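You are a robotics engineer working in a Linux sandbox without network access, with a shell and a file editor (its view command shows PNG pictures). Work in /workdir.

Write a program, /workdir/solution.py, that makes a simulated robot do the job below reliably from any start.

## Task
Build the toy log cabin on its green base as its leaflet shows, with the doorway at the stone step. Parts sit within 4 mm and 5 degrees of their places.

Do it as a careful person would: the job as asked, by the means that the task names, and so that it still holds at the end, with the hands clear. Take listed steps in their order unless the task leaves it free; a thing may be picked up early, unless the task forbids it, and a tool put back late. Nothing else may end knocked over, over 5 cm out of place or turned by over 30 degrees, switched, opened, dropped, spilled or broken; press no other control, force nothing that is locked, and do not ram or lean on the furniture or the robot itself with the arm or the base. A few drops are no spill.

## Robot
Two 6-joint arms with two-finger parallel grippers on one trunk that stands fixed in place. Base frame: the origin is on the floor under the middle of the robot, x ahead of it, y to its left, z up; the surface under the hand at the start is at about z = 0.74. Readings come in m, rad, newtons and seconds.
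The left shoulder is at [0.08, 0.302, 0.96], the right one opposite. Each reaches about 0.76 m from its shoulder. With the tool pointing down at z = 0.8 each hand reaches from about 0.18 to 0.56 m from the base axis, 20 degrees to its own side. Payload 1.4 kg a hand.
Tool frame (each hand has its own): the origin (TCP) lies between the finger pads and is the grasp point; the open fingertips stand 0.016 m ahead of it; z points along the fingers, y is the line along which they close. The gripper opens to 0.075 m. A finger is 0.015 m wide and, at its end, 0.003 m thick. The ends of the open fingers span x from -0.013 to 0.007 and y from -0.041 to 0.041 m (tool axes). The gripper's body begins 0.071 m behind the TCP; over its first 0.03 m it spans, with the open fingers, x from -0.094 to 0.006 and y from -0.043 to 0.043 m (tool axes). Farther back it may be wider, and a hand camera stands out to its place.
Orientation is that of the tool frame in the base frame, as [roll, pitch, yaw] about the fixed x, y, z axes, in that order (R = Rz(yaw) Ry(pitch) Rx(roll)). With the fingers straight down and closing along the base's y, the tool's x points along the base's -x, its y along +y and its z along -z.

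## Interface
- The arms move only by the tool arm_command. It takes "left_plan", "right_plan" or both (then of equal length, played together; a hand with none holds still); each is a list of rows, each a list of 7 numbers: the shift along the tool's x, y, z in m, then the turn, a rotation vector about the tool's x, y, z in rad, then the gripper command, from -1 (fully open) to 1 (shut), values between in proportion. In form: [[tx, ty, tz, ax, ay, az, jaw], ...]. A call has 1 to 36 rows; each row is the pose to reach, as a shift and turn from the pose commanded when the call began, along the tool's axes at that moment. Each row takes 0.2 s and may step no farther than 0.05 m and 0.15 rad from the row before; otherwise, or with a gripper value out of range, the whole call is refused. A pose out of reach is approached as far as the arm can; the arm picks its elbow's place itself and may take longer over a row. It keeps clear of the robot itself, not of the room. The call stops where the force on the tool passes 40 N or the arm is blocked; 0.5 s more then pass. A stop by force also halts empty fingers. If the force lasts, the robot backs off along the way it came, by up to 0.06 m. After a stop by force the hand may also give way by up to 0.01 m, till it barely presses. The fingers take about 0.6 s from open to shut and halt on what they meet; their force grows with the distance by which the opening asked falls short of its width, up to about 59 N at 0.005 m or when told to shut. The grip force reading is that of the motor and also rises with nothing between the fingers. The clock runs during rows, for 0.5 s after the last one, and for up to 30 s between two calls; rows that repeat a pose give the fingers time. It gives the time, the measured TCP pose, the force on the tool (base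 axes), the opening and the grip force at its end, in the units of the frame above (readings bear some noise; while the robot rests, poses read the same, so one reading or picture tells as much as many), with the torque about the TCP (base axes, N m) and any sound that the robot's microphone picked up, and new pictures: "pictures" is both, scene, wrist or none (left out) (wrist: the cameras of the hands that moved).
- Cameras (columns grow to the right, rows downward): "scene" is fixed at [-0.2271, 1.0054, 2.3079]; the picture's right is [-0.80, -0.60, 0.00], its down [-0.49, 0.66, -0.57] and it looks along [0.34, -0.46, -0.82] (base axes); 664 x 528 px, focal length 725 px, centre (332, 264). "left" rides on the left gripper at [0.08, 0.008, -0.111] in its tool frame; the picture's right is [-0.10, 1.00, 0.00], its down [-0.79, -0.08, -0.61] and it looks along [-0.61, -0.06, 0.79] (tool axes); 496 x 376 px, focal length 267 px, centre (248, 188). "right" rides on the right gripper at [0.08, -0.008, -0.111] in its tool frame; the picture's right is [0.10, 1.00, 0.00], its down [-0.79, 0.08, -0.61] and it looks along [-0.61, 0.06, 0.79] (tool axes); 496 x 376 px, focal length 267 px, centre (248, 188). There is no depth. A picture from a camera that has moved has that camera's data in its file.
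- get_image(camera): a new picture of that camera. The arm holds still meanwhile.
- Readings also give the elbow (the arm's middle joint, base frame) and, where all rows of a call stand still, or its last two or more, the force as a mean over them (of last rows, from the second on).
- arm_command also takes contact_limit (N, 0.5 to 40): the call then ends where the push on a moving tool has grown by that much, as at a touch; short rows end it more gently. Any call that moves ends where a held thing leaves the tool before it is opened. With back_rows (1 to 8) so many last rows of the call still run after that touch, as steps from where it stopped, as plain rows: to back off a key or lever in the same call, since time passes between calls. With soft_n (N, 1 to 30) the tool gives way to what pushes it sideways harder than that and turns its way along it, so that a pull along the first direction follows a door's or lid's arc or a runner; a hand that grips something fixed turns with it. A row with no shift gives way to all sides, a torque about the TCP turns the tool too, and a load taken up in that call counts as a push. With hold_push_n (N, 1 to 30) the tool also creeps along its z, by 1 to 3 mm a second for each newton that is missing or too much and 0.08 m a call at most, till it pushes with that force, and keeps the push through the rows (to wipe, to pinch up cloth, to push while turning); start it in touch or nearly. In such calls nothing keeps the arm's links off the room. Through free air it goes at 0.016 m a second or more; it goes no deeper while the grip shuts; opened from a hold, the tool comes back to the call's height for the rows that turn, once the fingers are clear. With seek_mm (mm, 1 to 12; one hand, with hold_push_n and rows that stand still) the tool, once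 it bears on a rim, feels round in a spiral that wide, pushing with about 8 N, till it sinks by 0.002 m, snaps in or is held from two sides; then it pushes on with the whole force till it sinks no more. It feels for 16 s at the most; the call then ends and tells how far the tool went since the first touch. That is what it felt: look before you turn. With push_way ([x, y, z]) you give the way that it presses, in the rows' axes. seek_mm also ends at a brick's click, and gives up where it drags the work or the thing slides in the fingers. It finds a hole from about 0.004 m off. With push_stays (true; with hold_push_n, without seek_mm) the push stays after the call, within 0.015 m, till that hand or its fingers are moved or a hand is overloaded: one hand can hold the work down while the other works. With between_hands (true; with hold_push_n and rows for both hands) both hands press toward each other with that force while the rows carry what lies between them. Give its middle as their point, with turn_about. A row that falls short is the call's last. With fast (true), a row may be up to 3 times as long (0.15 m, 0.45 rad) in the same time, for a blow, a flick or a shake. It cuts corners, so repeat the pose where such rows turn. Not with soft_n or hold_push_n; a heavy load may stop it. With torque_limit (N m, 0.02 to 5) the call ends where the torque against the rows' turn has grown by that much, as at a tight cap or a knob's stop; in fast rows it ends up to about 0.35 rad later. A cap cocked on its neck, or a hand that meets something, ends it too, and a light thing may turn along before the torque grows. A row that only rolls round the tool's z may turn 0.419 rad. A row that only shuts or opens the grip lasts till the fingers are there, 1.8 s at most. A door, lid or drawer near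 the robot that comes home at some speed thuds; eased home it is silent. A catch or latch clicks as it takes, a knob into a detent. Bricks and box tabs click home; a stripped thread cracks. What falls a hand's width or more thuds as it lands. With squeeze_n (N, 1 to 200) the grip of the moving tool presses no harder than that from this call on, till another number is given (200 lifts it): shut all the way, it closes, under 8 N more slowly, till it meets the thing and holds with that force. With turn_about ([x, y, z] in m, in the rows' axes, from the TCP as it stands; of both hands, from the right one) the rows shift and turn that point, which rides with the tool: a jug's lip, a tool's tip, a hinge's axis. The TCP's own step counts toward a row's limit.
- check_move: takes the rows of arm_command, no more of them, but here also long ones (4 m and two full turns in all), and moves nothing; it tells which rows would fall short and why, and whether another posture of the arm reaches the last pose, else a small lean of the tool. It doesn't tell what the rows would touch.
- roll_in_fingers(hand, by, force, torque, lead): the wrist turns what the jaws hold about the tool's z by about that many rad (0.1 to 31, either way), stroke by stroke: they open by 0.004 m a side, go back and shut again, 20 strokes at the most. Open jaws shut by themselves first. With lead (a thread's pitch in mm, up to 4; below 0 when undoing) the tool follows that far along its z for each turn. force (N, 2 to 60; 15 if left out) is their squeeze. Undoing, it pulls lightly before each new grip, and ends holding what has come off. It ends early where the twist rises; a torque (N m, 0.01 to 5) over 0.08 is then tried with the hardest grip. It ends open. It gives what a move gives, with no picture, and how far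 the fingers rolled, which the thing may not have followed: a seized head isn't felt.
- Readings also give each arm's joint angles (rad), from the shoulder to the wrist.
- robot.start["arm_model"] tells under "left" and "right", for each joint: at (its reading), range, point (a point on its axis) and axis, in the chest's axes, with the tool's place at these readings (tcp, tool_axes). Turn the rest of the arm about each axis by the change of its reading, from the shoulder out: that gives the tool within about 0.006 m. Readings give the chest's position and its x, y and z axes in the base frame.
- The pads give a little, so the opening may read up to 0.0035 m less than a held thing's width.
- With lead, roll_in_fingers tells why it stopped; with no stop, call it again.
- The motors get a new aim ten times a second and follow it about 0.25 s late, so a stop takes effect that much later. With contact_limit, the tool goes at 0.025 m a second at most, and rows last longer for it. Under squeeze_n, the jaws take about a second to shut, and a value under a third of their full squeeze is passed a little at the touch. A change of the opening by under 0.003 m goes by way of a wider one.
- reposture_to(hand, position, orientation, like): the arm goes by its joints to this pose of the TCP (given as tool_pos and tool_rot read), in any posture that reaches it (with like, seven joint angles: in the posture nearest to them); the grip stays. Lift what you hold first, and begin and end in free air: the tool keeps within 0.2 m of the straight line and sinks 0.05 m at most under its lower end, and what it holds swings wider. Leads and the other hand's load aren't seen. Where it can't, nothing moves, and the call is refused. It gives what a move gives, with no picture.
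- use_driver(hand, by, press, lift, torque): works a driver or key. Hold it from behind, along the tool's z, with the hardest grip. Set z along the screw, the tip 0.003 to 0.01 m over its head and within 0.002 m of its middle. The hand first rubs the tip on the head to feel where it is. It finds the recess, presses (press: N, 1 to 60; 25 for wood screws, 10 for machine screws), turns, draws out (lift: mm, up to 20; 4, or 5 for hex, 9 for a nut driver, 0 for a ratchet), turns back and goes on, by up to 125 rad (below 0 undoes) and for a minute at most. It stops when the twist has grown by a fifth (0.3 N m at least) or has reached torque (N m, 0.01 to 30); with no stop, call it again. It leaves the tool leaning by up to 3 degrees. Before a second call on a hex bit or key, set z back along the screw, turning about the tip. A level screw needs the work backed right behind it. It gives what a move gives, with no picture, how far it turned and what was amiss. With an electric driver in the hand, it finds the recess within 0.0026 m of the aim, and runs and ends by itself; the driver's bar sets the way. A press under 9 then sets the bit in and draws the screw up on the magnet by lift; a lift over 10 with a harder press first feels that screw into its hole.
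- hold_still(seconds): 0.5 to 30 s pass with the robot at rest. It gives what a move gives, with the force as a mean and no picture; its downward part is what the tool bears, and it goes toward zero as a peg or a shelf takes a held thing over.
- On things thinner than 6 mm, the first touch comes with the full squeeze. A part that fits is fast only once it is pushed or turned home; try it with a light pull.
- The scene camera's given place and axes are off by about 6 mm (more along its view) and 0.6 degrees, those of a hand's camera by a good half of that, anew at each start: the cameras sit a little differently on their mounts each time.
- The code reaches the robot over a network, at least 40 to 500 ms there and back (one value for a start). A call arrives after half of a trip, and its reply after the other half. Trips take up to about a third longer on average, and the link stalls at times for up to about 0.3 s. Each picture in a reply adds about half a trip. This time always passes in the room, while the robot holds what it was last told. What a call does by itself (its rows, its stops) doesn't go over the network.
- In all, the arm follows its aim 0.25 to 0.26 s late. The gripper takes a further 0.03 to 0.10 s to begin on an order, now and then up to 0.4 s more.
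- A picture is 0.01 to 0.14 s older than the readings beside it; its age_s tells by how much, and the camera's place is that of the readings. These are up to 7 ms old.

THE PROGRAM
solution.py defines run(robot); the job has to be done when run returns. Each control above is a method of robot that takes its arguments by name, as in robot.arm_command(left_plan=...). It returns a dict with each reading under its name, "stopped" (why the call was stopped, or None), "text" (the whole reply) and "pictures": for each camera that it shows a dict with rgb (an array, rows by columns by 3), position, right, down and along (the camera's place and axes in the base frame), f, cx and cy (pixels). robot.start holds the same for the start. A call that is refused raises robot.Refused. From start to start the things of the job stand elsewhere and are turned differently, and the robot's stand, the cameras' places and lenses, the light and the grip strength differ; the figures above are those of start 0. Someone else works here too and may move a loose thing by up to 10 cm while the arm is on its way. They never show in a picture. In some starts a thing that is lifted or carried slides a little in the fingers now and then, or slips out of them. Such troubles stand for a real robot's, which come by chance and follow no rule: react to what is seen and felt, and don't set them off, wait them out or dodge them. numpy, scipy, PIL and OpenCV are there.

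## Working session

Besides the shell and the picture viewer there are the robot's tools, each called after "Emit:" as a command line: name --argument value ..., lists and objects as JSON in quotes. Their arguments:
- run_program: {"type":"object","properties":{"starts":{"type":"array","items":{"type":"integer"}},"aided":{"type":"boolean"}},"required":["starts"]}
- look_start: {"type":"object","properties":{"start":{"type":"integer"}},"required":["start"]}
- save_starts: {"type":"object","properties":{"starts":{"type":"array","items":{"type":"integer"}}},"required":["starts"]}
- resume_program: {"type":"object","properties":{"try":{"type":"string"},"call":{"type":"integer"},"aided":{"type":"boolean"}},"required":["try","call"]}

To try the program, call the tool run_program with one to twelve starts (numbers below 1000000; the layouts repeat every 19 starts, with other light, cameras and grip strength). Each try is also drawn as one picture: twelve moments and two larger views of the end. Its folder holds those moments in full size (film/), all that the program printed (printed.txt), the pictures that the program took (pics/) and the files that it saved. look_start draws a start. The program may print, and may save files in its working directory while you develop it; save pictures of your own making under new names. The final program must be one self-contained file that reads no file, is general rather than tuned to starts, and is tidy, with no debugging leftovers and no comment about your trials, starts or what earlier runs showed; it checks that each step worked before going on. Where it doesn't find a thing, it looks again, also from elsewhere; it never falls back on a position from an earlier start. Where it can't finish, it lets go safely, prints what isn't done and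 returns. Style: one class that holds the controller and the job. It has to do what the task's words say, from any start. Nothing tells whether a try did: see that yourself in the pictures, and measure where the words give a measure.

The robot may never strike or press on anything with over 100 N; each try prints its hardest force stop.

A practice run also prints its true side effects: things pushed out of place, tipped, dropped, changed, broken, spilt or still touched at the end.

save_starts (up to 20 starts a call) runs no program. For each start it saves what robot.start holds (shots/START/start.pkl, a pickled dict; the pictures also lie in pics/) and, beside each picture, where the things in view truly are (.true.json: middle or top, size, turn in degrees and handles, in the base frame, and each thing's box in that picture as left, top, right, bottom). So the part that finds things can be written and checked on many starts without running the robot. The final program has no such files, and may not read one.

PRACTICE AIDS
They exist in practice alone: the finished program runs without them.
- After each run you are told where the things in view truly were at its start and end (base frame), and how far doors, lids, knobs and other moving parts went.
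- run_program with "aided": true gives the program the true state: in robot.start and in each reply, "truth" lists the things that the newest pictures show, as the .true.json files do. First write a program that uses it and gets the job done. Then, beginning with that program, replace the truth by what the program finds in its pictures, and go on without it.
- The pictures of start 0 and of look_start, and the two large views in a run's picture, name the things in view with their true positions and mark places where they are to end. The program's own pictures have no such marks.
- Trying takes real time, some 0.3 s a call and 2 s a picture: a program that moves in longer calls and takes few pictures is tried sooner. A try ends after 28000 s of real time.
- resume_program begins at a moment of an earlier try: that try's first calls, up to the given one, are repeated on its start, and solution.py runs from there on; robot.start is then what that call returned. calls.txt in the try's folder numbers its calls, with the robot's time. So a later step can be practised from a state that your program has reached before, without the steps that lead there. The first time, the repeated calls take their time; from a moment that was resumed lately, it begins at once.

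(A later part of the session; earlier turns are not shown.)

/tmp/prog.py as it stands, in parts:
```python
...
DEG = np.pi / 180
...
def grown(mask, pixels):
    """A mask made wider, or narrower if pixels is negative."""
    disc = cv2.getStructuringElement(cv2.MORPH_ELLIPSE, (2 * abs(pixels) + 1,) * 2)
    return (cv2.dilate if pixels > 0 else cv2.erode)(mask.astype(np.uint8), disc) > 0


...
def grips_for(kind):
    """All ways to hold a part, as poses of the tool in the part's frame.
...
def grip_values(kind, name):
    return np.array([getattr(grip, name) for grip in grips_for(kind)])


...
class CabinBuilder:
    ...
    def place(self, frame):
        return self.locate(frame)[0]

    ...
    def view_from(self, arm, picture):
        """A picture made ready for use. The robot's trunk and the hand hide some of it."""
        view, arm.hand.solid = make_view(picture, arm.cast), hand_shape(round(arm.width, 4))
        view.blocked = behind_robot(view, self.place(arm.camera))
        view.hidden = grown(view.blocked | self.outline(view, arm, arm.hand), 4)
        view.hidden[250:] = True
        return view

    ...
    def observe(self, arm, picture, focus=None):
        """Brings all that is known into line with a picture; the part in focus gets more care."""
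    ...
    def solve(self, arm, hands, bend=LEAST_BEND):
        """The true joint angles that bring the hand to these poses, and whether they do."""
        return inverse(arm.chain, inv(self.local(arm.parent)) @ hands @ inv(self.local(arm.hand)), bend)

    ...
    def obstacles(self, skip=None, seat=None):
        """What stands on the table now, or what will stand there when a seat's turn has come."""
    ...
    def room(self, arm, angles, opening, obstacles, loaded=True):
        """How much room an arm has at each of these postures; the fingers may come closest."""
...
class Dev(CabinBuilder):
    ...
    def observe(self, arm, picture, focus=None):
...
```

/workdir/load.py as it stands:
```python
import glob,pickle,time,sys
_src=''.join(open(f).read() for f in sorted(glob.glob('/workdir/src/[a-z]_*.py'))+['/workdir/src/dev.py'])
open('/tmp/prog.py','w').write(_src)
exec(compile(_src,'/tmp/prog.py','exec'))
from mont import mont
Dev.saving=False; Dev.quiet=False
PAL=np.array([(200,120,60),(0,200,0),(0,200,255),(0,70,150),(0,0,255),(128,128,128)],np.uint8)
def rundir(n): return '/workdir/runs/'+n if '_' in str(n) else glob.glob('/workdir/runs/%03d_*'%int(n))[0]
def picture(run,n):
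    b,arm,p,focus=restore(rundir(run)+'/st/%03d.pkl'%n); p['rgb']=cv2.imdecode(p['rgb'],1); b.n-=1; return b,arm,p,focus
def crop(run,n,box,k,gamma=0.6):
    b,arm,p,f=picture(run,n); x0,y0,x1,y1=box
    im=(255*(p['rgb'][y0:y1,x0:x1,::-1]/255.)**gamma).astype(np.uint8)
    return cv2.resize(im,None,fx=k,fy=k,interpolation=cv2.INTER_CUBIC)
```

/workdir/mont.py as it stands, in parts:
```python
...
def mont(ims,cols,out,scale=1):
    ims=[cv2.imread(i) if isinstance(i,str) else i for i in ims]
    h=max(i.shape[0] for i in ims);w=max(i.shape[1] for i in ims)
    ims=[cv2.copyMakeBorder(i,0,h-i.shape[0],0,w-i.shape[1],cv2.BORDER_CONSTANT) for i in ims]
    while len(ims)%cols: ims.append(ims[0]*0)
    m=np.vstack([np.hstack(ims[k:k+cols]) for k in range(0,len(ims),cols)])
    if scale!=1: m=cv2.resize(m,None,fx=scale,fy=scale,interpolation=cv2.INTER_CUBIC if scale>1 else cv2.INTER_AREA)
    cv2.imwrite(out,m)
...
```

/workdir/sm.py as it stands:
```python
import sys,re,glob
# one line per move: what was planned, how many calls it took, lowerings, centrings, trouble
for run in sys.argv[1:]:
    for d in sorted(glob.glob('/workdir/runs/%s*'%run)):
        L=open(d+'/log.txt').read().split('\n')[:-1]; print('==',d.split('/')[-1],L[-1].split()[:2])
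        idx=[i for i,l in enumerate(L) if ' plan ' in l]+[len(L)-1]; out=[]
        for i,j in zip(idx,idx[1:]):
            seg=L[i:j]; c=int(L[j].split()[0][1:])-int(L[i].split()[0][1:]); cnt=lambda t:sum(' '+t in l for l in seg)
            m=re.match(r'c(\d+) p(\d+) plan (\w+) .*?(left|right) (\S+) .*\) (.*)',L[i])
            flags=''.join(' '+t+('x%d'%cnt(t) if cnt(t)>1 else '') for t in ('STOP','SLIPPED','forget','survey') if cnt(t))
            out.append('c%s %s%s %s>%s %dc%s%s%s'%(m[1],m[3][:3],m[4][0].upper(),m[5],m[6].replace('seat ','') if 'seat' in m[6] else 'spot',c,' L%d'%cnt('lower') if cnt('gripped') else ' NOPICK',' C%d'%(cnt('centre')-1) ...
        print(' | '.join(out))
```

```bash
cd /workdir; python3 sm.py 015; grep -nE ' (new|survey|room|forget|plan|base) ' runs/015_start27/log.txt | head -120
```

```text
== 015_start0 ['c514', 'p208']
c13 shoL 0.2>0 13c L1 | c26 shoL 0.2>1 16c L1 | c42 lonL 0.2>2 13c L1 | c55 medL 0.0>3 17c L1 | c72 medL 0.0>4 16c L1 | c88 shoL 0.0>5 14c L1 C1 | c102 shoL 0.0>6 14c L1 | c116 lonL 0.0>7 18c L1 C1 | c134 medL 0.7>8 28c L2 | c162 medR 0.0>9 20c L1 C1 | c182 lonL 0.0>10 21c L1 C2 | c203 lonL 0.0>11 15c L1 C1 | c218 gabR 3.1>12 29c L1 C2 | c247 gabR 0.0>13 20c L1 C1 | c267 ridL 4.2>14 29c L2 C2 | c296 rooL 0.3>15 57c L4 C2 | c353 rooR 0.3>16 17c L1 C1 | c370 chiL 4.1>17 118c L9 | c488 chiL 2.0>17 26c L2 C1
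== 015_start11 ['c407', 'p166']
c16 lonL 0.4>0 2c NOPICK | c18 lonL 0.4>0 13c L1 | c31 shoL 0.3>1 12c L1 | c43 shoL 0.2>2 15c L1 C1 | c58 medR 0.3>3 25c L1 | c83 medL 0.3>4 20c L1 | c103 lonL 0.3>5 19c L1 C2 | c122 shoL 0.3>6 21c L1 C1 | c143 shoL 0.0>7 14c L1 | c157 medR 0.3>8 24c L1 | c181 medR 1.3>9 27c L1 C1 | c208 lonL 0.3>10 19c L1 C2 | c227 lonL 0.0>11 16c L1 | c243 gabR 0.5>12 26c L1 C2 | c269 gabR 1.6>13 22c L1 | c291 ridL 1.5>14 48c L4 C1 forget survey | c339 rooR 6.9>spot 13c L1 | c352 rooL 3.8>15 18c L1 | c370 rooR 6.4>16 23c L1 C2 | c393 chiL 17.9>spot 14c L0
== 015_start12 ['c445', 'p181']
c19 shoL 0.2>0 18c L1 C2 | c37 shoL 0.4>1 19c L1 | c56 lonL 0.2>2 12c L1 | c68 medR 0.4>3 26c L2 | c94 medR 0.0>4 13c L1 | c107 shoL 0.0>5 13c L1 | c120 shoL 0.4>6 18c L1 | c138 lonL 0.0>7 16c L1 | c154 medR 0.4>8 34c L2 C2 | c188 medR 0.0>9 22c L1 C2 | c210 lonL 0.0>10 13c L1 | c223 lonL 1.1>11 16c L1 | c239 gabR 0.9>12 15c L1 | c254 gabR 1.5>13 19c L1 | c273 ridL 11.3>spot 20c L1 forget survey | c293 ridL 0.0>14 26c L2 C1 | c319 rooR 3.7>15 17c L1 C1 | c336 rooR 5.1>16 49c L2 C2 | c385 chiL 0.3>17 60c L4
== 015_start20 ['c711', 'p232']
c18 shoL 1.1>0 13c L1 | c31 lonL 0.3>1 18c L1 | c49 shoL 0.2>2 12c L1 | c61 medR 0.0>3 14c L1 | c75 medR 0.0>4 16c L1 | c91 shoL 1.1>5 23c L2 C1 | c114 lonL 0.2>6 39c L2 C1 | c153 shoL 2.5>7 17c L1 C1 | c170 medR 0.0>8 16c L1 | c186 medR 0.0>9 17c L1 | c203 lonL 0.0>10 12c L1 | c215 lonL 0.3>11 18c L1 | c233 gabR 0.0>12 26c L1 | c259 gabR 0.0>13 47c L1 C2 | c306 ridL 3.4>14 128c L5 C1 | c434 rooR 1.6>15 114c L3 C2 | c548 rooR 7.3>16 24c L1 C2 forget survey | c572 chiL 14.6>spot 14c L1 | c586 chiR 0.0>17 125c L6 C1
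== 015_start22 ['c1268', 'p406']
c32 lonL 1.0>0 21c L1 survey | c53 shoL 0.2>1 27c L1 C1 forget surveyx6 | c80 shoL 0.4>2 19c L1 | c99 medR 0.3>3 19c L1 C2 | c118 medR 0.0>4 15c L1 | c133 lonL 0.8>5 22c L1 C1 forget surveyx2 | c155 shoL 0.3>6 20c L1 C1 | c175 shoL 0.9>7 16c L1 C1 | c191 medR 0.3>8 22c L1 C2 | c213 medR 0.0>9 13c L1 | c226 lonL 0.8>10 18c L1 | c244 lonL 0.0>11 16c L1 C1 | c260 gabR 0.4>12 19c L1 C2 | c279 gabR 0.3>13 19c L1 C1 | c298 ridL 11.2>14 39c L2 | c337 rooR 3.7>15 18c L1 | c355 rooR 0.8>16 17c L1 | c372 chiL 0.8>17 237c L6 | c609 chiR 0.3>17 95c L9 | c704 chiR 2.3>17 66c L6 C2 | c770 chiR 5.6>spot 14c L1 | c784 rooR 3.7>15 141c L6 C2 | c925 chiR 2.3>17 175c L9 | c1100 chiR 4.3>17 168c L9 C1
== 015_start25 ['c503', 'p218']
c27 shoL 5.0>0 15c L1 C1 | c42 shoL 0.4>1 19c L1 | c61 lonR 0.2>2 32c L2 | c93 medR 0.0>3 18c L1 C1 | c111 medR 0.3>4 18c L1 | c129 shoL 5.1>5 18c L1 C1 | c147 shoL 0.5>6 14c L1 | c161 lonL 0.3>7 20c L1 C1 | c181 medR 0.3>8 15c L1 C1 | c196 medR 0.3>9 15c L1 | c211 lonL 1.1>10 29c L1 | c240 lonL 0.3>11 19c L1 C2 | c259 gabR 0.0>12 97c L7 C1 | c356 gabR 2.3>13 15c L1 C1 | c371 ridR 13.8>spot 28c L2 | c399 ridR 0.8>14 28c L2 C2 | c427 rooR 4.8>15 20c L1 C2 | c447 rooR 1.7>16 26c L1 C2 forget | c473 chiL 1.4>17 2c NOPICK | c475 chiL 3.4>17 1c NOPICK | c476 chiL 1.4>17 27c L2
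== 015_start27 ['c624', 'p498']
c73 lonL 0.2>0 49c L1 forget surveyx30 | c122 shoL 0.2>1 48c L1 C1 forgetx2 surveyx30 | c170 shoL 0.2>2 60c L3 forgetx2 surveyx30 | c230 medR 0.3>3 48c L1 forget surveyx30 | c278 medR 0.3>4 47c L1 forget surveyx30 | c325 lonL 0.0>5 53c L1 C2 forgetx2 surveyx30 | c378 shoL 0.3>6 52c L1 C2 surveyx30 | c430 shoL 7.2>spot 46c L1 surveyx30 | c476 shoL 0.0>7 148c L1 forgetx3 surveyx120
== 015_start4 ['c463', 'p196']
c17 lonR 0.4>0 21c L1 | c38 shoL 4.9>1 17c L1 | c55 shoL 0.4>2 18c L1 C1 | c73 medR 0.0>3 14c L0 STOP SLIPPED forget surveyx5 | c87 medR 0.0>3 18c L1 | c105 medR 0.0>4 14c L1 forget surveyx2 | c119 lonR 0.3>5 18c L1 C1 | c137 shoL 4.9>6 15c L1 | c152 shoL 1.0>7 18c L1 | c170 medR 0.3>8 15c L1 | c185 rooR 3.1>spot 12c L1 | c197 medR 15.3>9 23c L1 C2 | c220 lonR 1.0>10 25c L1 forget surveyx3 | c245 lonL 1.0>11 21c L1 C1 | c266 gabR 0.0>12 19c L1 | c285 gabR 0.0>13 9c L0 STOP SLIPPED forget survey | c294 gabR 0.0>13 16c L1 | c310 ridL 5.8>spot 16c L1 | c326 ridR 0.0>14 31c L2 C1 | c357 rooR 2.3>15 22c L1 C2 | c379 rooR 6.6>spot 15c L1 | c394 rooR 0.0>16 13c L1 | c407 chiR 1.0>17 56c L4
5:c2 p1 base 0.05
12:c4 p3 base 0.08
14:c4 p3 new long log 0.98 0.95 0
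23:c6 p5 new long log 0.99 0.7 1
34:c9 p7 new roof panel 0.92 0.92 0
36:c9 p7 survey 311 2
40:c10 p8 new roof panel 0.99 0.96 0
41:c10 p8 new gable 0.91 0.97 0
43:c10 p8 survey 242 4
47:c11 p9 new medium log 0.99 0.98 0
48:c11 p9 new gable 0.9 0.99 0
50:c11 p9 survey 221 6
54:c12 p10 new gable 0.93 0.99 1
56:c12 p10 survey 213 6
60:c13 p11 new long log 0.99 0.94 0
61:c13 p11 new long log 0.99 0.84 1
62:c13 p11 new long log 0.98 0.98 0
63:c13 p11 new short log 0.94 0.99 0
64:c13 p11 new short log 1.01 1.0 0
65:c13 p11 new short log 0.99 0.99 0
66:c13 p11 new chimney 0.73 0.97 0
68:c13 p11 survey 191 12
73:c14 p12 survey 178 12
78:c15 p13 survey 170 12
83:c16 p14 survey 164 12
88:c17 p15 survey 172 12
93:c18 p16 survey 157 12
98:c19 p17 survey 152 12
103:c20 p18 survey 147 12
108:c21 p19 survey 148 12
113:c22 p20 survey 139 12
117:c23 p21 new long log 0.98 0.81 1
119:c23 p21 survey 145 12
125:c25 p22 new short log 0.98 0.97 0
127:c25 p22 survey 125 13
132:c26 p23 survey 137 13
137:c27 p24 survey 137 13
142:c28 p25 survey 126 13
147:c29 p26 survey 122 13
151:c30 p27 new ridge beam 0.97 0.97 0
153:c30 p27 survey 104 14
158:c31 p28 survey 97 14
162:c32 p29 forget chimney
163:c32 p29 new long log 0.98 0.68 1
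164:c32 p29 new long log 0.98 0.79 1
166:c32 p29 survey 208 13
170:c33 p30 new chimney 0.89 0.88 0
172:c33 p30 survey 184 14
179:c35 p31 survey 222 14
184:c36 p32 survey 200 14
189:c37 p33 survey 178 14
194:c38 p34 survey 171 14
199:c39 p35 survey 163 14
204:c40 p36 survey 165 14
209:c41 p37 room 0.78 [0.585, 0.025] 0 [-0.635, 0.575]
210:c41 p37 survey 164 14
215:c42 p38 survey 154 14
219:c43 p39 new chimney 1.18 0.0 0
221:c43 p39 survey 149 14
226:c44 p40 survey 147 14
231:c45 p41 survey 149 14
236:c46 p42 survey 137 14
241:c47 p43 survey 127 14
246:c48 p44 survey 112 14
250:c49 p45 new long log 0.99 0.72 1
252:c49 p45 survey 102 14
257:c50 p46 survey 98 14
262:c51 p47 survey 99 14
268:c53 p48 new short log 0.95 0.79 1
270:c53 p48 survey 122 14
274:c54 p49 forget chimney
275:c54 p49 new long log 0.97 0.82 1
277:c54 p49 survey 158 13
284:c56 p50 survey 210 13
289:c57 p51 survey 197 13
294:c58 p52 survey 188 13
299:c59 p53 survey 175 13
304:c60 p54 survey 169 13
309:c61 p55 survey 162 13
314:c62 p56 survey 159 13
319:c63 p57 survey 156 13
324:c64 p58 survey 153 13
329:c65 p59 survey 148 13
334:c66 p60 survey 151 13
339:c67 p61 survey 156 13
344:c68 p62 survey 152 13
349:c69 p63 survey 152 13
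354:c70 p64 survey 132 13
359:c71 p65 survey 150 13
364:c72 p66 survey 141 13
369:c73 p67 plan long log left 0.2 [0.317, 0.203] (-12, 0, 0, 0, 0, 0) seat 0
391:c80 p70 refit base 0.02 143.0 302.0 [-11.   -0.5   0.    0.   -0.    0.1]
392:c80 p70 refit base 0.26 379.0 302.0 [-0.4 -0.8 -0.  -0.  -0.   0.1]
393:c80 p70 refit base 0.59 382.0 302.0 [-0.4 -1.2 -0.  -0.  -0.  -0.1]
394:c80 p70 refit base 0.68 390.0 382.0 [-0.1 -1.1 -0.  -0.  -0.   0.2]
427:c90 p74 survey 149 13
432:c91 p75 survey 138 13
437:c92 p76 survey 136 13
442:c93 p77 survey 134 13
446:c94 p78 new chimney 0.92 0.93 0
448:c94 p78 survey 105 14
455:c96 p79 survey 129 14
460:c97 p80 survey 118 14
465:c98 p81 survey 123 14
469:c99 p82 new medium log 0.97 0.98 0
471:c99 p82 survey 114 15
475:c100 p83 forget long log
477:c100 p83 survey 174 14
481:c101 p84 new long log 0.97 0.97 0
483:c101 p84 survey 155 15
488:c102 p85 survey 172 15
493:c103 p86 survey 173 15
498:c104 p87 survey 160 15
503:c105 p88 survey 152 15
508:c106 p89 survey 153 15
513:c107 p90 survey 149 15
518:c108 p91 survey 162 15
523:c109 p92 survey 147 15
528:c110 p93 survey 147 15
533:c111 p94 survey 141 15
```

```bash
cd /workdir; cat mont.py; ls runs/015_start27 runs/015_start27/film | head -40; python3 -c "
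from load import *
d='runs/015_start27/st/%03d.jpg'
mont([d%i for i in (7,8,9,10,11,12,13,14,15,16,17,18)],4,'v/a.png',0.48)"
```

```text
import sys,cv2,numpy as np
def mont(ims,cols,out,scale=1):
    ims=[cv2.imread(i) if isinstance(i,str) else i for i in ims]
    h=max(i.shape[0] for i in ims);w=max(i.shape[1] for i in ims)
    ims=[cv2.copyMakeBorder(i,0,h-i.shape[0],0,w-i.shape[1],cv2.BORDER_CONSTANT) for i in ims]
    while len(ims)%cols: ims.append(ims[0]*0)
    m=np.vstack([np.hstack(ims[k:k+cols]) for k in range(0,len(ims),cols)])
    if scale!=1: m=cv2.resize(m,None,fx=scale,fy=scale,interpolation=cv2.INTER_CUBIC if scale>1 else cv2.INTER_AREA)
    cv2.imwrite(out,m)
if __name__=='__main__': mont(sys.argv[4:],int(sys.argv[2]),sys.argv[1],float(sys.argv[3]))
runs/015_start27:
calls.pkl
calls.txt
end.pkl
film
film.png
live.txt
log.txt
pics
printed.txt
solution.py
st
start.pkl

runs/015_start27/film:
00_0s.png
01_66s.png
02_131s.png
03_230s.png
04_364s.png
05_569s.png
06_883s.png
07_1097s.png
08_1356s.png
09_1675s.png
10_2065s.png
11_2515s.png
```

Emit:
look_start --start 27

```text
clock: 0.0
left_tool_pos: [0.3081, 0.1259, 0.9853]
left_tool_rot: [-3.123, 0.004, 3.127]
left_contact_force: [-0.3, 0.8, 0.2]
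left_moment: [-0.03, 0.0, -0.02]
left_width: 0.0748
left_grasp_force: 0.1
left_joint angles: [0.532, 0.25, 0.0, 1.522, 1.358, 1.555, 0.517]
left_elbow: [0.1348, 0.2592, 1.2169]
right_tool_pos: [0.2578, -0.0805, 1.0035]
right_tool_rot: [3.126, -0.007, -3.121]
right_contact_force: [-0.5, -0.4, -0.4]
right_moment: [-0.03, 0.0, 0.04]
right_width: 0.0754
right_grasp_force: 0.1
right_joint angles: [0.731, 0.209, 0.0, 1.501, 1.426, 1.555, 0.712]
right_elbow: [0.1153, -0.2503, 1.2167]
chest position: [0.0001, -0.0, 0.9601]
chest axes: [[1.0, 0.0004, 0.0], [-0.0004, 1.0, 0.0], [0.0, 0.0, 1.0]]
pictures: runs/016_start27/pics/000_scene.png, runs/016_start27/pics/000_right.png, runs/016_start27/pics/000_left.png
```

View /workdir/v/a.png

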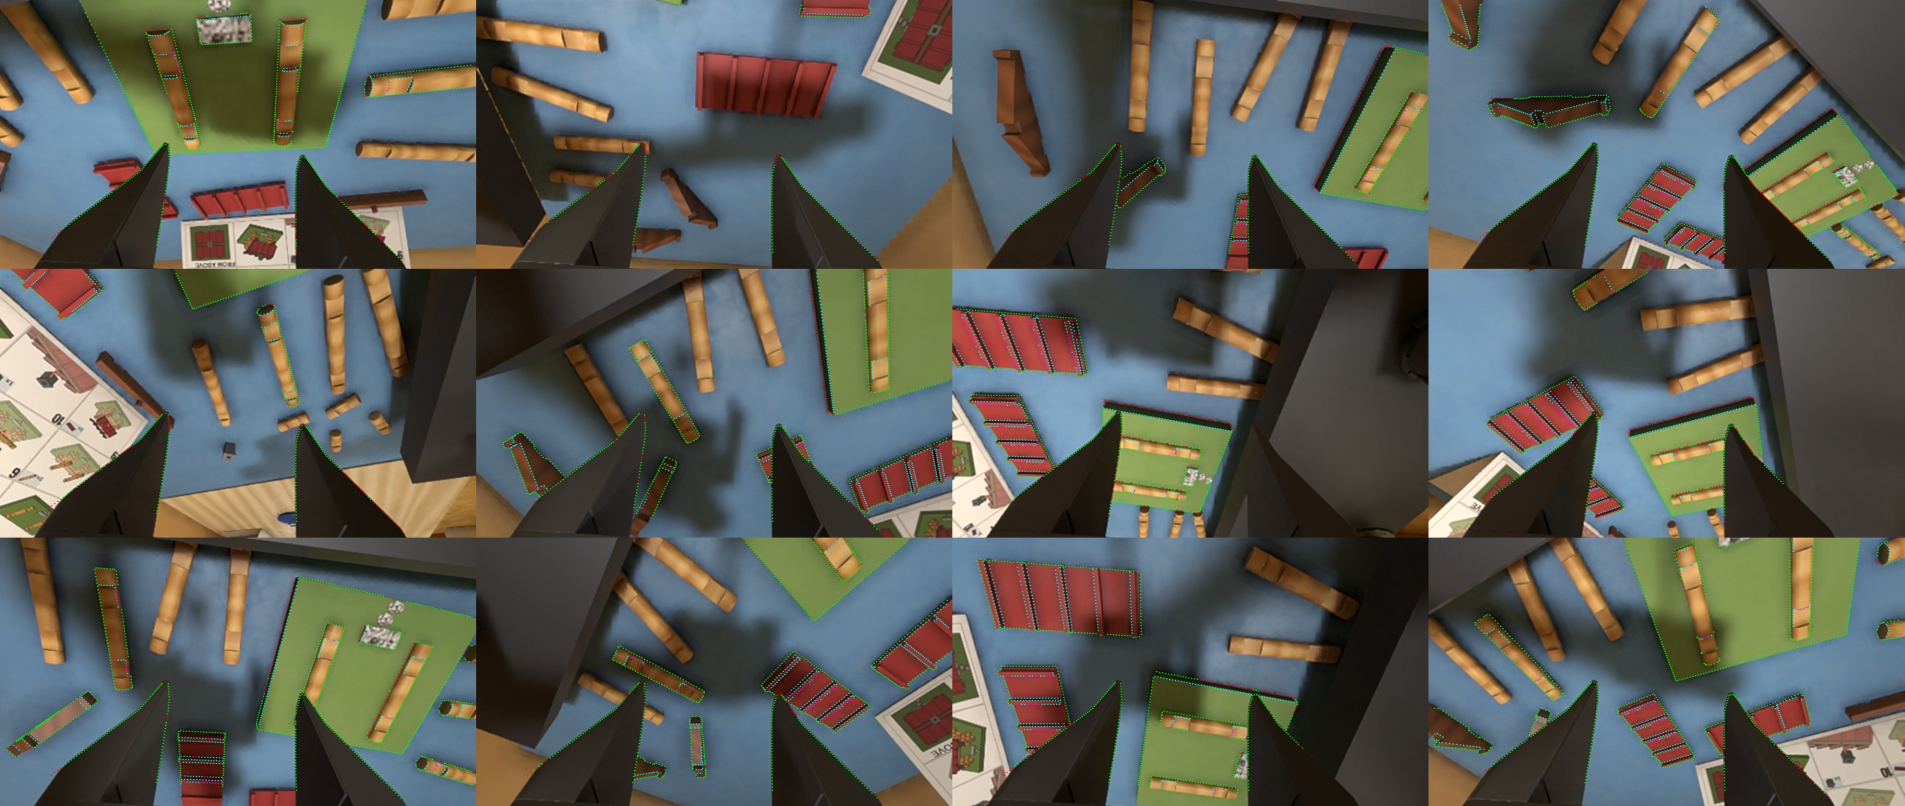

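View /workdir/runs/016_start27/pics/000_scene.png

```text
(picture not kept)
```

```bash
cd /workdir; cat > d4.py <<'E'
from load import *
ims=[]
for n in map(int,sys.argv[2:]):
    b,arm,p,f=picture(sys.argv[1],n); b.observe(arm,p,f); v=b.view_from(arm,p)
    im=(255*(p['rgb'][...,::-1]/255.)**.6).astype(np.uint8); lab=PAL[v.labels].copy()
    for m,c in ((v.blocked,(255,255,255)),(v.hidden,(255,0,255))):
        e=m&~grown(m,-1); im[e]=c; lab[e]=c
    ims+=[im[:270],lab[:270]]
mont(ims,4,'v/a.png',1)
E
python3 d4.py 015_start27 9 10 11 15 17 18
```

```text
c0 p9 fit han:0.82 bas:0.52 roo:0.92 gab:0.99
c0 p9 new medium log 0.99 0.98 0
c0 p9 new gable 0.9 0.99 0
c0 p9 seen right 1.4s [-0.5 -1.7 -2.9 -1.  -1.3 -0.1]
c0 p10 fit han:0.5 bas:0.3 lon:0.93/0.07 roo:0.97 roo:0.95 gab:0.72 med:0.99 gab:0.99
c0 p10 new gable 0.93 0.99 1
c0 p10 seen right 1.6s [ 1.3 -0.8 -1.4 -0.1 -0.3  0.2]
c0 p11 fit han:0.21 bas:1.0 lon:0.79 roo:0.98
c0 p11 new long log 0.99 0.94 0
c0 p11 new long log 0.99 0.84 1
c0 p11 new long log 0.98 0.98 0
c0 p11 new short log 0.94 0.99 0
c0 p11 new short log 1.01 1.0 0
c0 p11 new short log 0.99 0.99 0
c0 p11 new chimney 0.73 0.97 0
c0 p11 seen right 2.6s [ 1.8  1.7  0.3 -0.1  0.5  0.1]
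c0 p15 fit han:0.77 bas:0.66 lon:1.0 roo:0.95 gab:0.99 med:0.98 lon:0.2 lon:0.95
c0 p15 seen right 2.0s [-0.8 -0.8 -0.3 -0.  -0.2  0.4]
c0 p17 fit han:0.69 bas:0.65 roo:0.93 roo:0.99
c0 p17 seen right 1.1s [-0.1 -0.3  1.3  0.1  0.2  0.1]
c0 p18 fit han:0.46 bas:0.97 lon:0.69/0.04 roo:1.0 roo:0.93 gab:0.95 med:0.99 gab:1.0 lon:0.93
c0 p18 seen right 1.0s [-1.6  0.6 -0.4  0.  -0.3  0.3]
```

View /workdir/v/a.png

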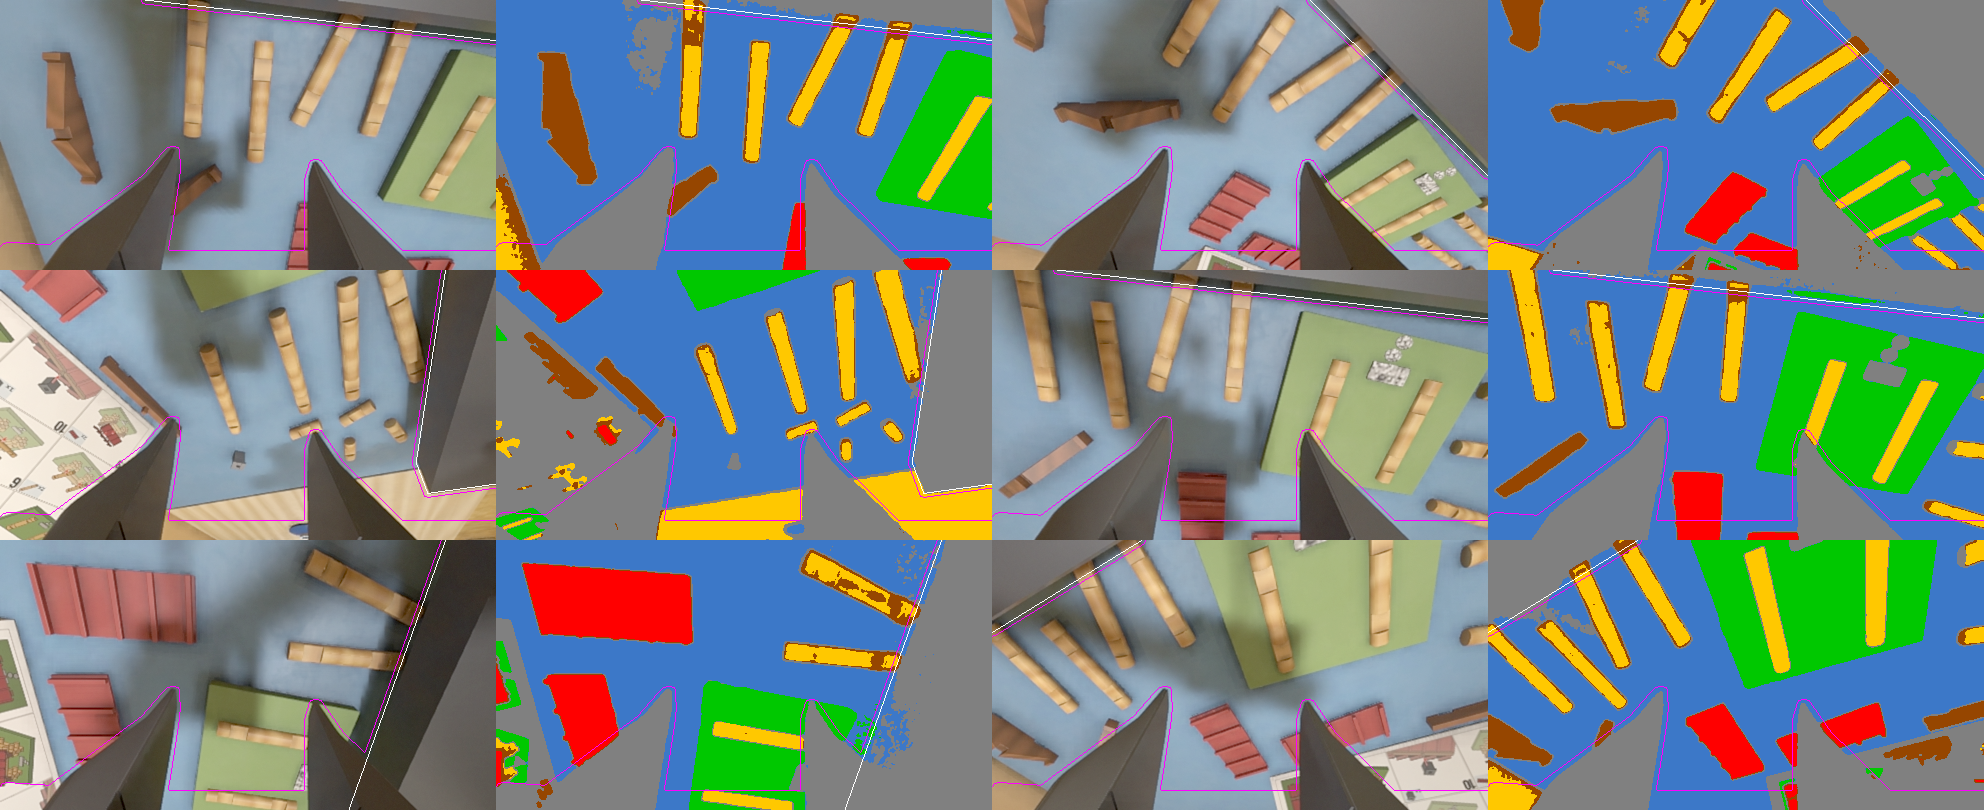

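```bash
cd /workdir; for s in 27 22 11 12 20 25 4; do echo == $s; grep -B1 ' forget ' runs/015_start$s/log.txt | grep -v '^--' | cut -c1-220 | head -24; done
```

```text
== 27
c32 p29 fit han:0.66 bas:0.99 lon:0.79 roo:0.96 med:0.3 lon:0.68 lon:0.98 chi:0.43/0.26 sho:0.2
c32 p29 forget chimney
c54 p49 fit han:0.62 bas:0.98 lon:0.74 roo:0.98 lon:0.63 lon:0.93 sho:0.6 sho:0.99 sho:0.99 rid:1.0 chi:0.69/0.23
c54 p49 forget chimney
c100 p83 fit han:0.71 bas:0.4 lon:0.95 roo:0.98 roo:0.93 gab:0.99 med:0.98 lon:0.05/0.4
c100 p83 forget long log
c144 p115 fit han:0.76 bas:0.41 lon:0.77 roo:0.98 roo:0.94 gab:0.95 med:1.0 sho:0.84/0.05 lon:0.05/0.38
c144 p115 forget long log
c161 p132 fit han:0.73 bas:0.42 lon:0.73 roo:0.98 roo:0.94 gab:0.97 med:0.98 sho:0.8/0.06 lon:0.05/0.35
c161 p132 forget long log
c213 p165 fit han:0.77 bas:0.41 lon:0.73/0.04 roo:0.98 roo:0.95 gab:0.97 med:0.98 sho:0.8/0.11 sho:0.88/0.05 lon:0.05/0.33
c213 p165 forget long log
c230 p182 fit han:0.77 bas:0.38 lon:0.73 roo:0.98 roo:0.94 gab:0.95 med:0.99 sho:0.82/0.11 sho:0.86/0.05 lon:0.05/0.4
c230 p182 forget long log
c266 p208 fit han:0.76 bas:0.4 lon:0.74 roo:0.98 roo:0.95 gab:0.98 med:0.92 sho:0.89/0.07 sho:0.88/0.05 lon:0.05/0.34
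c266 p208 forget long log
c309 p241 fit han:0.71 bas:0.31 lon:0.76 roo:0.94 gab:0.97 med:0.91 sho:0.93/0.07 sho:0.9/0.06 med:0.9 lon:0.05/0.37
c309 p241 forget long log
c355 p273 fit han:0.74 bas:0.28 lon:0.94 roo:0.98 roo:0.93 gab:0.98 med:0.99/0.05 lon:0.94 sho:0.82/0.08 sho:0.88/0.05 med:0.89 lon:0.05/0.39
c355 p273 forget long log
c373 p291 fit han:0.76 bas:0.3 lon:1.0 roo:0.97 roo:0.94 gab:0.96 med:0.94/0.04 lon:0.95 sho:0.82/0.08 sho:0.88/0.05 med:0.87 lon:0.1/0.36
c373 p291 forget long log
c520 p403 fit han:0.8 bas:0.45 lon:0.84 roo:0.97 roo:0.91 gab:0.95 med:0.95 lon:0.96 sho:0.81/0.05 sho:0.95 sho:0.96 sho:0.65/0.05 med:0.89 lon:0.0/0.24
c520 p403 forget long log
== 22
c63 p36 fit han:0.64 bas:0.26 med:0.08/0.25 lon:0.47 lon:0.7 sho:0.92
c63 p36 forget medium log
c135 p70 fit han:0.71 lon:0.96 lon:0.97 lon:0.79 chi:0.67/0.27
c135 p70 forget chimney
== 11
c297 p123 refit ridge beam 0.12 187.0 135.0 [14.4  0.1 -0.3  0.4 -0.8 -0.2]
c297 p123 forget chimney
== 12
c292 p132 refit ridge beam 0.23 322.0 313.0 [ 0.7  0.9  0.1  0.5 -0.   0.4]
c292 p132 forget chimney
== 20
c561 p189 fit han:0.19 bas:0.06 med:0.74/0.04 lon:0.17/0.22 med:0.77 med:0.51 med:0.64 gab:0.54 sho:0.04/0.11 lon:0.2 lon:0.0 sho:0.12 sho:0.0 chi:0.0/0.22 lon:0.27 sho:0.0 roo:0.77 gab:0.34 rid:1.0 roo:0.46
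c561 p189 forget chimney
== 25
c471 p203 refit roof panel 0.14 119.0 112.0 [16.6 -0.3  2.3 -1.5 -1.8 -1.1]
c471 p203 forget chimney
== 4
c80 p36 SLIPPED
c81 p36 forget medium log
c110 p51 fit han:0.48 bas:0.35 lon:0.99 lon:0.68 med:0.94 med:0.91 sho:0.9 sho:0.94 lon:0.94 rid:0.58/0.05 med:0.05/0.79
c110 p51 forget medium log
c221 p101 fit han:0.44 lon:0.91 lon:0.95 rid:0.85 chi:0.48/0.27
c221 p101 forget chimney
c291 p129 SLIPPED
c292 p129 forget gable
```

```bash
cd /workdir; sed -n '/^c393 .* plan/,$p' runs/015_start11/log.txt | cut -c1-200; cat runs/015_start11/printed.txt | tail
```

```text
c393 p162 plan chimney left 17.9 [0.748, 0.489] (-7, 0, 0, 55, 0, 30) [0.55, 0.36]
c393 p162 travel 1 0
c394 p162 drive 20 [-1 -1  1  1  1  1] [ 4.4 -4.4 -1.3  6.1 -1.2  3. ] 
c394 p162 travel 1 0
c395 p162 drive 24 [-1  1 -1  1 -1  1] [  0.  -15.8  31.9 -19.5  -0.4  -0.8] 
c395 p163 fit han:0.47 chi:0.67
c395 p163 refit chimney 0.72 125.0 126.0 [-0.5 -0.5  0.1  0.   0.   2.7]
c395 p163 refit chimney 0.8 155.0 126.0 [-1.  -0.6  0.1 -0.2  0.  -4.5]
c395 p163 refit chimney 0.74 152.0 155.0 [-2.2 -0.4  0.1 -0.2  0.  -4.1]
c395 p163 seen left 0.7s [-2.5 -1.2  0.7  0.1 -0.5 -0. ]
c395 p163 miss [ 3.3  2.7 -0.2  3.9  0.6  2.6] [ 0.5  0.7 -0.   1.3  0.2  0.9]
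c395 p163 miss [ 3.3  2.7 -0.2  3.9  0.6  2.6] [ 0.5  0.7 -0.   1.3  0.2  0.9]
c396 p163 drive 4 [-1  0  0  1 -1 -1] [-1.9  0.   0.  -8.2  3.2  3. ] 
c396 p163 miss [-16.3  -0.2  -1.4   0.6  -1.6   0.7] [-2.3 -0.1 -0.2  0.2 -0.5  0.2]
c397 p163 drive 4 [ 0 -1  0 -1 -1 -1] [  0.  -18.3   0.   -8.7   3.5  -2.6] 
c397 p163 miss [ 0.4 -0.2  3.9  0.4  0.7 -0.2] [ 0.1 -0.1  0.6  0.1  0.2 -0.1]
c398 p163 drive 1 [0 0 0 0 0 0] [ 0.  0.  0. -0.  0.  0.] 
c398 p164 fit han:0.45 chi:0.56/0.09
c398 p164 refit chimney 0.74 87.0 109.0 [-0.4 -0.5  0.   0.5  0.1  8.6]
c398 p164 refit chimney 0.55 88.0 109.0 [-0.2 -0.2  0.   0.1 -0.   2.9]
c398 p164 refit chimney 0.61 105.0 109.0 [-1.6 -0.   0.1  0.1  0.   1.1]
c398 p164 refit chimney 0.7 87.0 109.0 [ 1.  -0.2  0.   0.2 -0.   3.8]
c398 p164 seen left 0.7s [ 1.1 -0.3  0.4  0.   0.1  0.1]
c398 p164 miss [-10.5   0.8   1.3  -0.   -0.4  -0.3] [-1.5  0.2  0.2 -0.  -0.1 -0.1]
c398 p164 miss [-10.5   0.8   1.3  -0.   -0.4  -0.3] [-1.5  0.2  0.2 -0.  -0.1 -0.1]
c399 p164 drive 4 [ 0 -1  0 -1  0  1] [-0.   3.6  0.  13.2 -0.  -3.4] 
c399 p164 miss [-16.2   1.6   0.2  -0.1  -0.9   0.3] [-2.3  0.4  0.  -0.  -0.3  0.1]
c400 p164 drive 4 [ 0 -1  0 -1  0  1] [-0.  -4.   0.  -0.7  0.  -3.5] 
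c400 p164 miss [-2.4  0.2  2.8  0.2  1.2 -0.1] [-0.3  0.   0.4  0.1  0.4 -0. ]
c401 p164 drive 1 [0 0 0 0 0 0] [-0.  0.  0.  0. -0. -0.] 
c401 p165 fit han:0.48 chi:0.52/0.06
c401 p165 seen left 0.3s [ 0.4 -0.2  0.3  0.   0.   0.1]
c401 p165 miss [-3.6  0.4  2.1 -0.   1.2 -0.5] [-0.5  0.1  0.3 -0.   0.4 -0.2]
c401 p165 miss [-3.6  0.4  2.1 -0.   1.2 -0.5] [-0.5  0.1  0.3 -0.   0.4 -0.2]
c401 p165 miss [14.7  0.3 14.5 -0.   1.2 -0.5] [ 5.9  0.1  9.7 -0.   0.5 -0.2]
c402 p165 drive 5 [ 0  1  0 -1  0  1] [-0.  -9.   0.   2.3  0.   0.8] 
c402 p165 miss [-0.4  0.3  2.   0.1  2.   0. ] [-0.2  0.1  1.4  0.1  0.8  0. ]
c403 p165 drive 2 [ 0  1  0 -1  0  0] [-0.  -3.7  0.   1.8  0.  -0. ] 
c403 p165 miss [-0.4 -0.2  1.1  0.2  2.4 -0.1] [-0.2 -0.1  0.7  0.1  1.  -0.1]
c403 p165 miss [-0.4 -0.2  1.1  0.2  2.4 -0.1] [-0.2 -0.1  0.7  0.1  1.  -0.1]
c404 p165 gripped 0.0 of 26.0
c406 p165 drive 5 [ 1 -1 -1  1  1  0] [  1.6  -2.7  14.3 -17.2   0.5   0. ] 
c406 p166 fit han:0.73 chi:0.14/0.32
c406 p166 refit chimney 0.36 51.0 0.0 [28.5 13.7  0.   0.1  0.   5.3]
c406 p166 refit chimney 0.14 43.0 51.0 [ 2.1 -1.1  0.   0.1  0.  -1.4]
c406 p166 refit chimney 0.09 28.0 51.0 [-5.3  1.2  0.  -0.3 -0.  -1.6]
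c406 p166 refit chimney 0.1 32.0 51.0 [ 5.  -0.2  0.  -0.   0.  -0.2]
c406 p166 seen left 0.8s [ 0.3 -0.5  0.7  0.   0.1 -0. ]
c406 p166 travel 1 0
c407 p166 drive 17 [ 1 -1  1  1  1  1] [-1.2 -3.3 -3.1  9.5  4.   6.9] 
Not finished: no chimney is in reach. Not in place: chimney
pictures 166 calls 407 clock 1006.8 real 1745 parts 18
```

```bash
cd /workdir; cat > d5.py <<'E'
from load import *
b,arm,p,f=picture('015_start11',163); part=f
P=b.place(part); print(P[:3,3], np.arctan2(P[1,0],P[0,0])/DEG, np.arctan2(P[1,3]-.302,P[0,3]-.08)/DEG)
G=grips_for('chimney'); ent=grip_values('chimney','entry')
for k,S in enumerate(part.solid.symmetries):
    H=P@S@ent; a,ok=b.solve(arm,H,0.05)
    for g,x,o,h in zip(G,a,ok,H):
        if o: print(k,g.label,x.round(2).tolist(),round(b.room(arm,x[None],g.opening,b.obstacles(part))[0]*1000,1), 'tcp in part',(g.entry[:3,3]*1000).round(1))
print(arm.chain.limits.round(2).tolist())
E
python3 d5.py; python3 -c "
from load import *
d='runs/015_start11/st/%03d.jpg'
mont([d%i for i in (163,164,165,166)],2,'v/a.png',0.9)"
```

```text
[0.7 0.5 0.7] -20.436809334901607 15.66468222250016
0 (0, 0, 0, 55, 0, 30) [-0.29, 1.55, 0.35, 0.29, 1.47, -0.07] 4.2 tcp in part [-7.6 -4.4 32.2]
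0 (-7, 0, 0, 55, 0, 30) [-0.3, 1.44, 0.56, 0.19, 1.46, -0.08] 8.2 tcp in part [-14.6  -4.4  36.2]
[[-2.48, 2.92], [-1.44, 1.96], [0.13, 2.95], [-1.44, 1.44], [0.13, 3.01], [-1.96, 1.96]]
```

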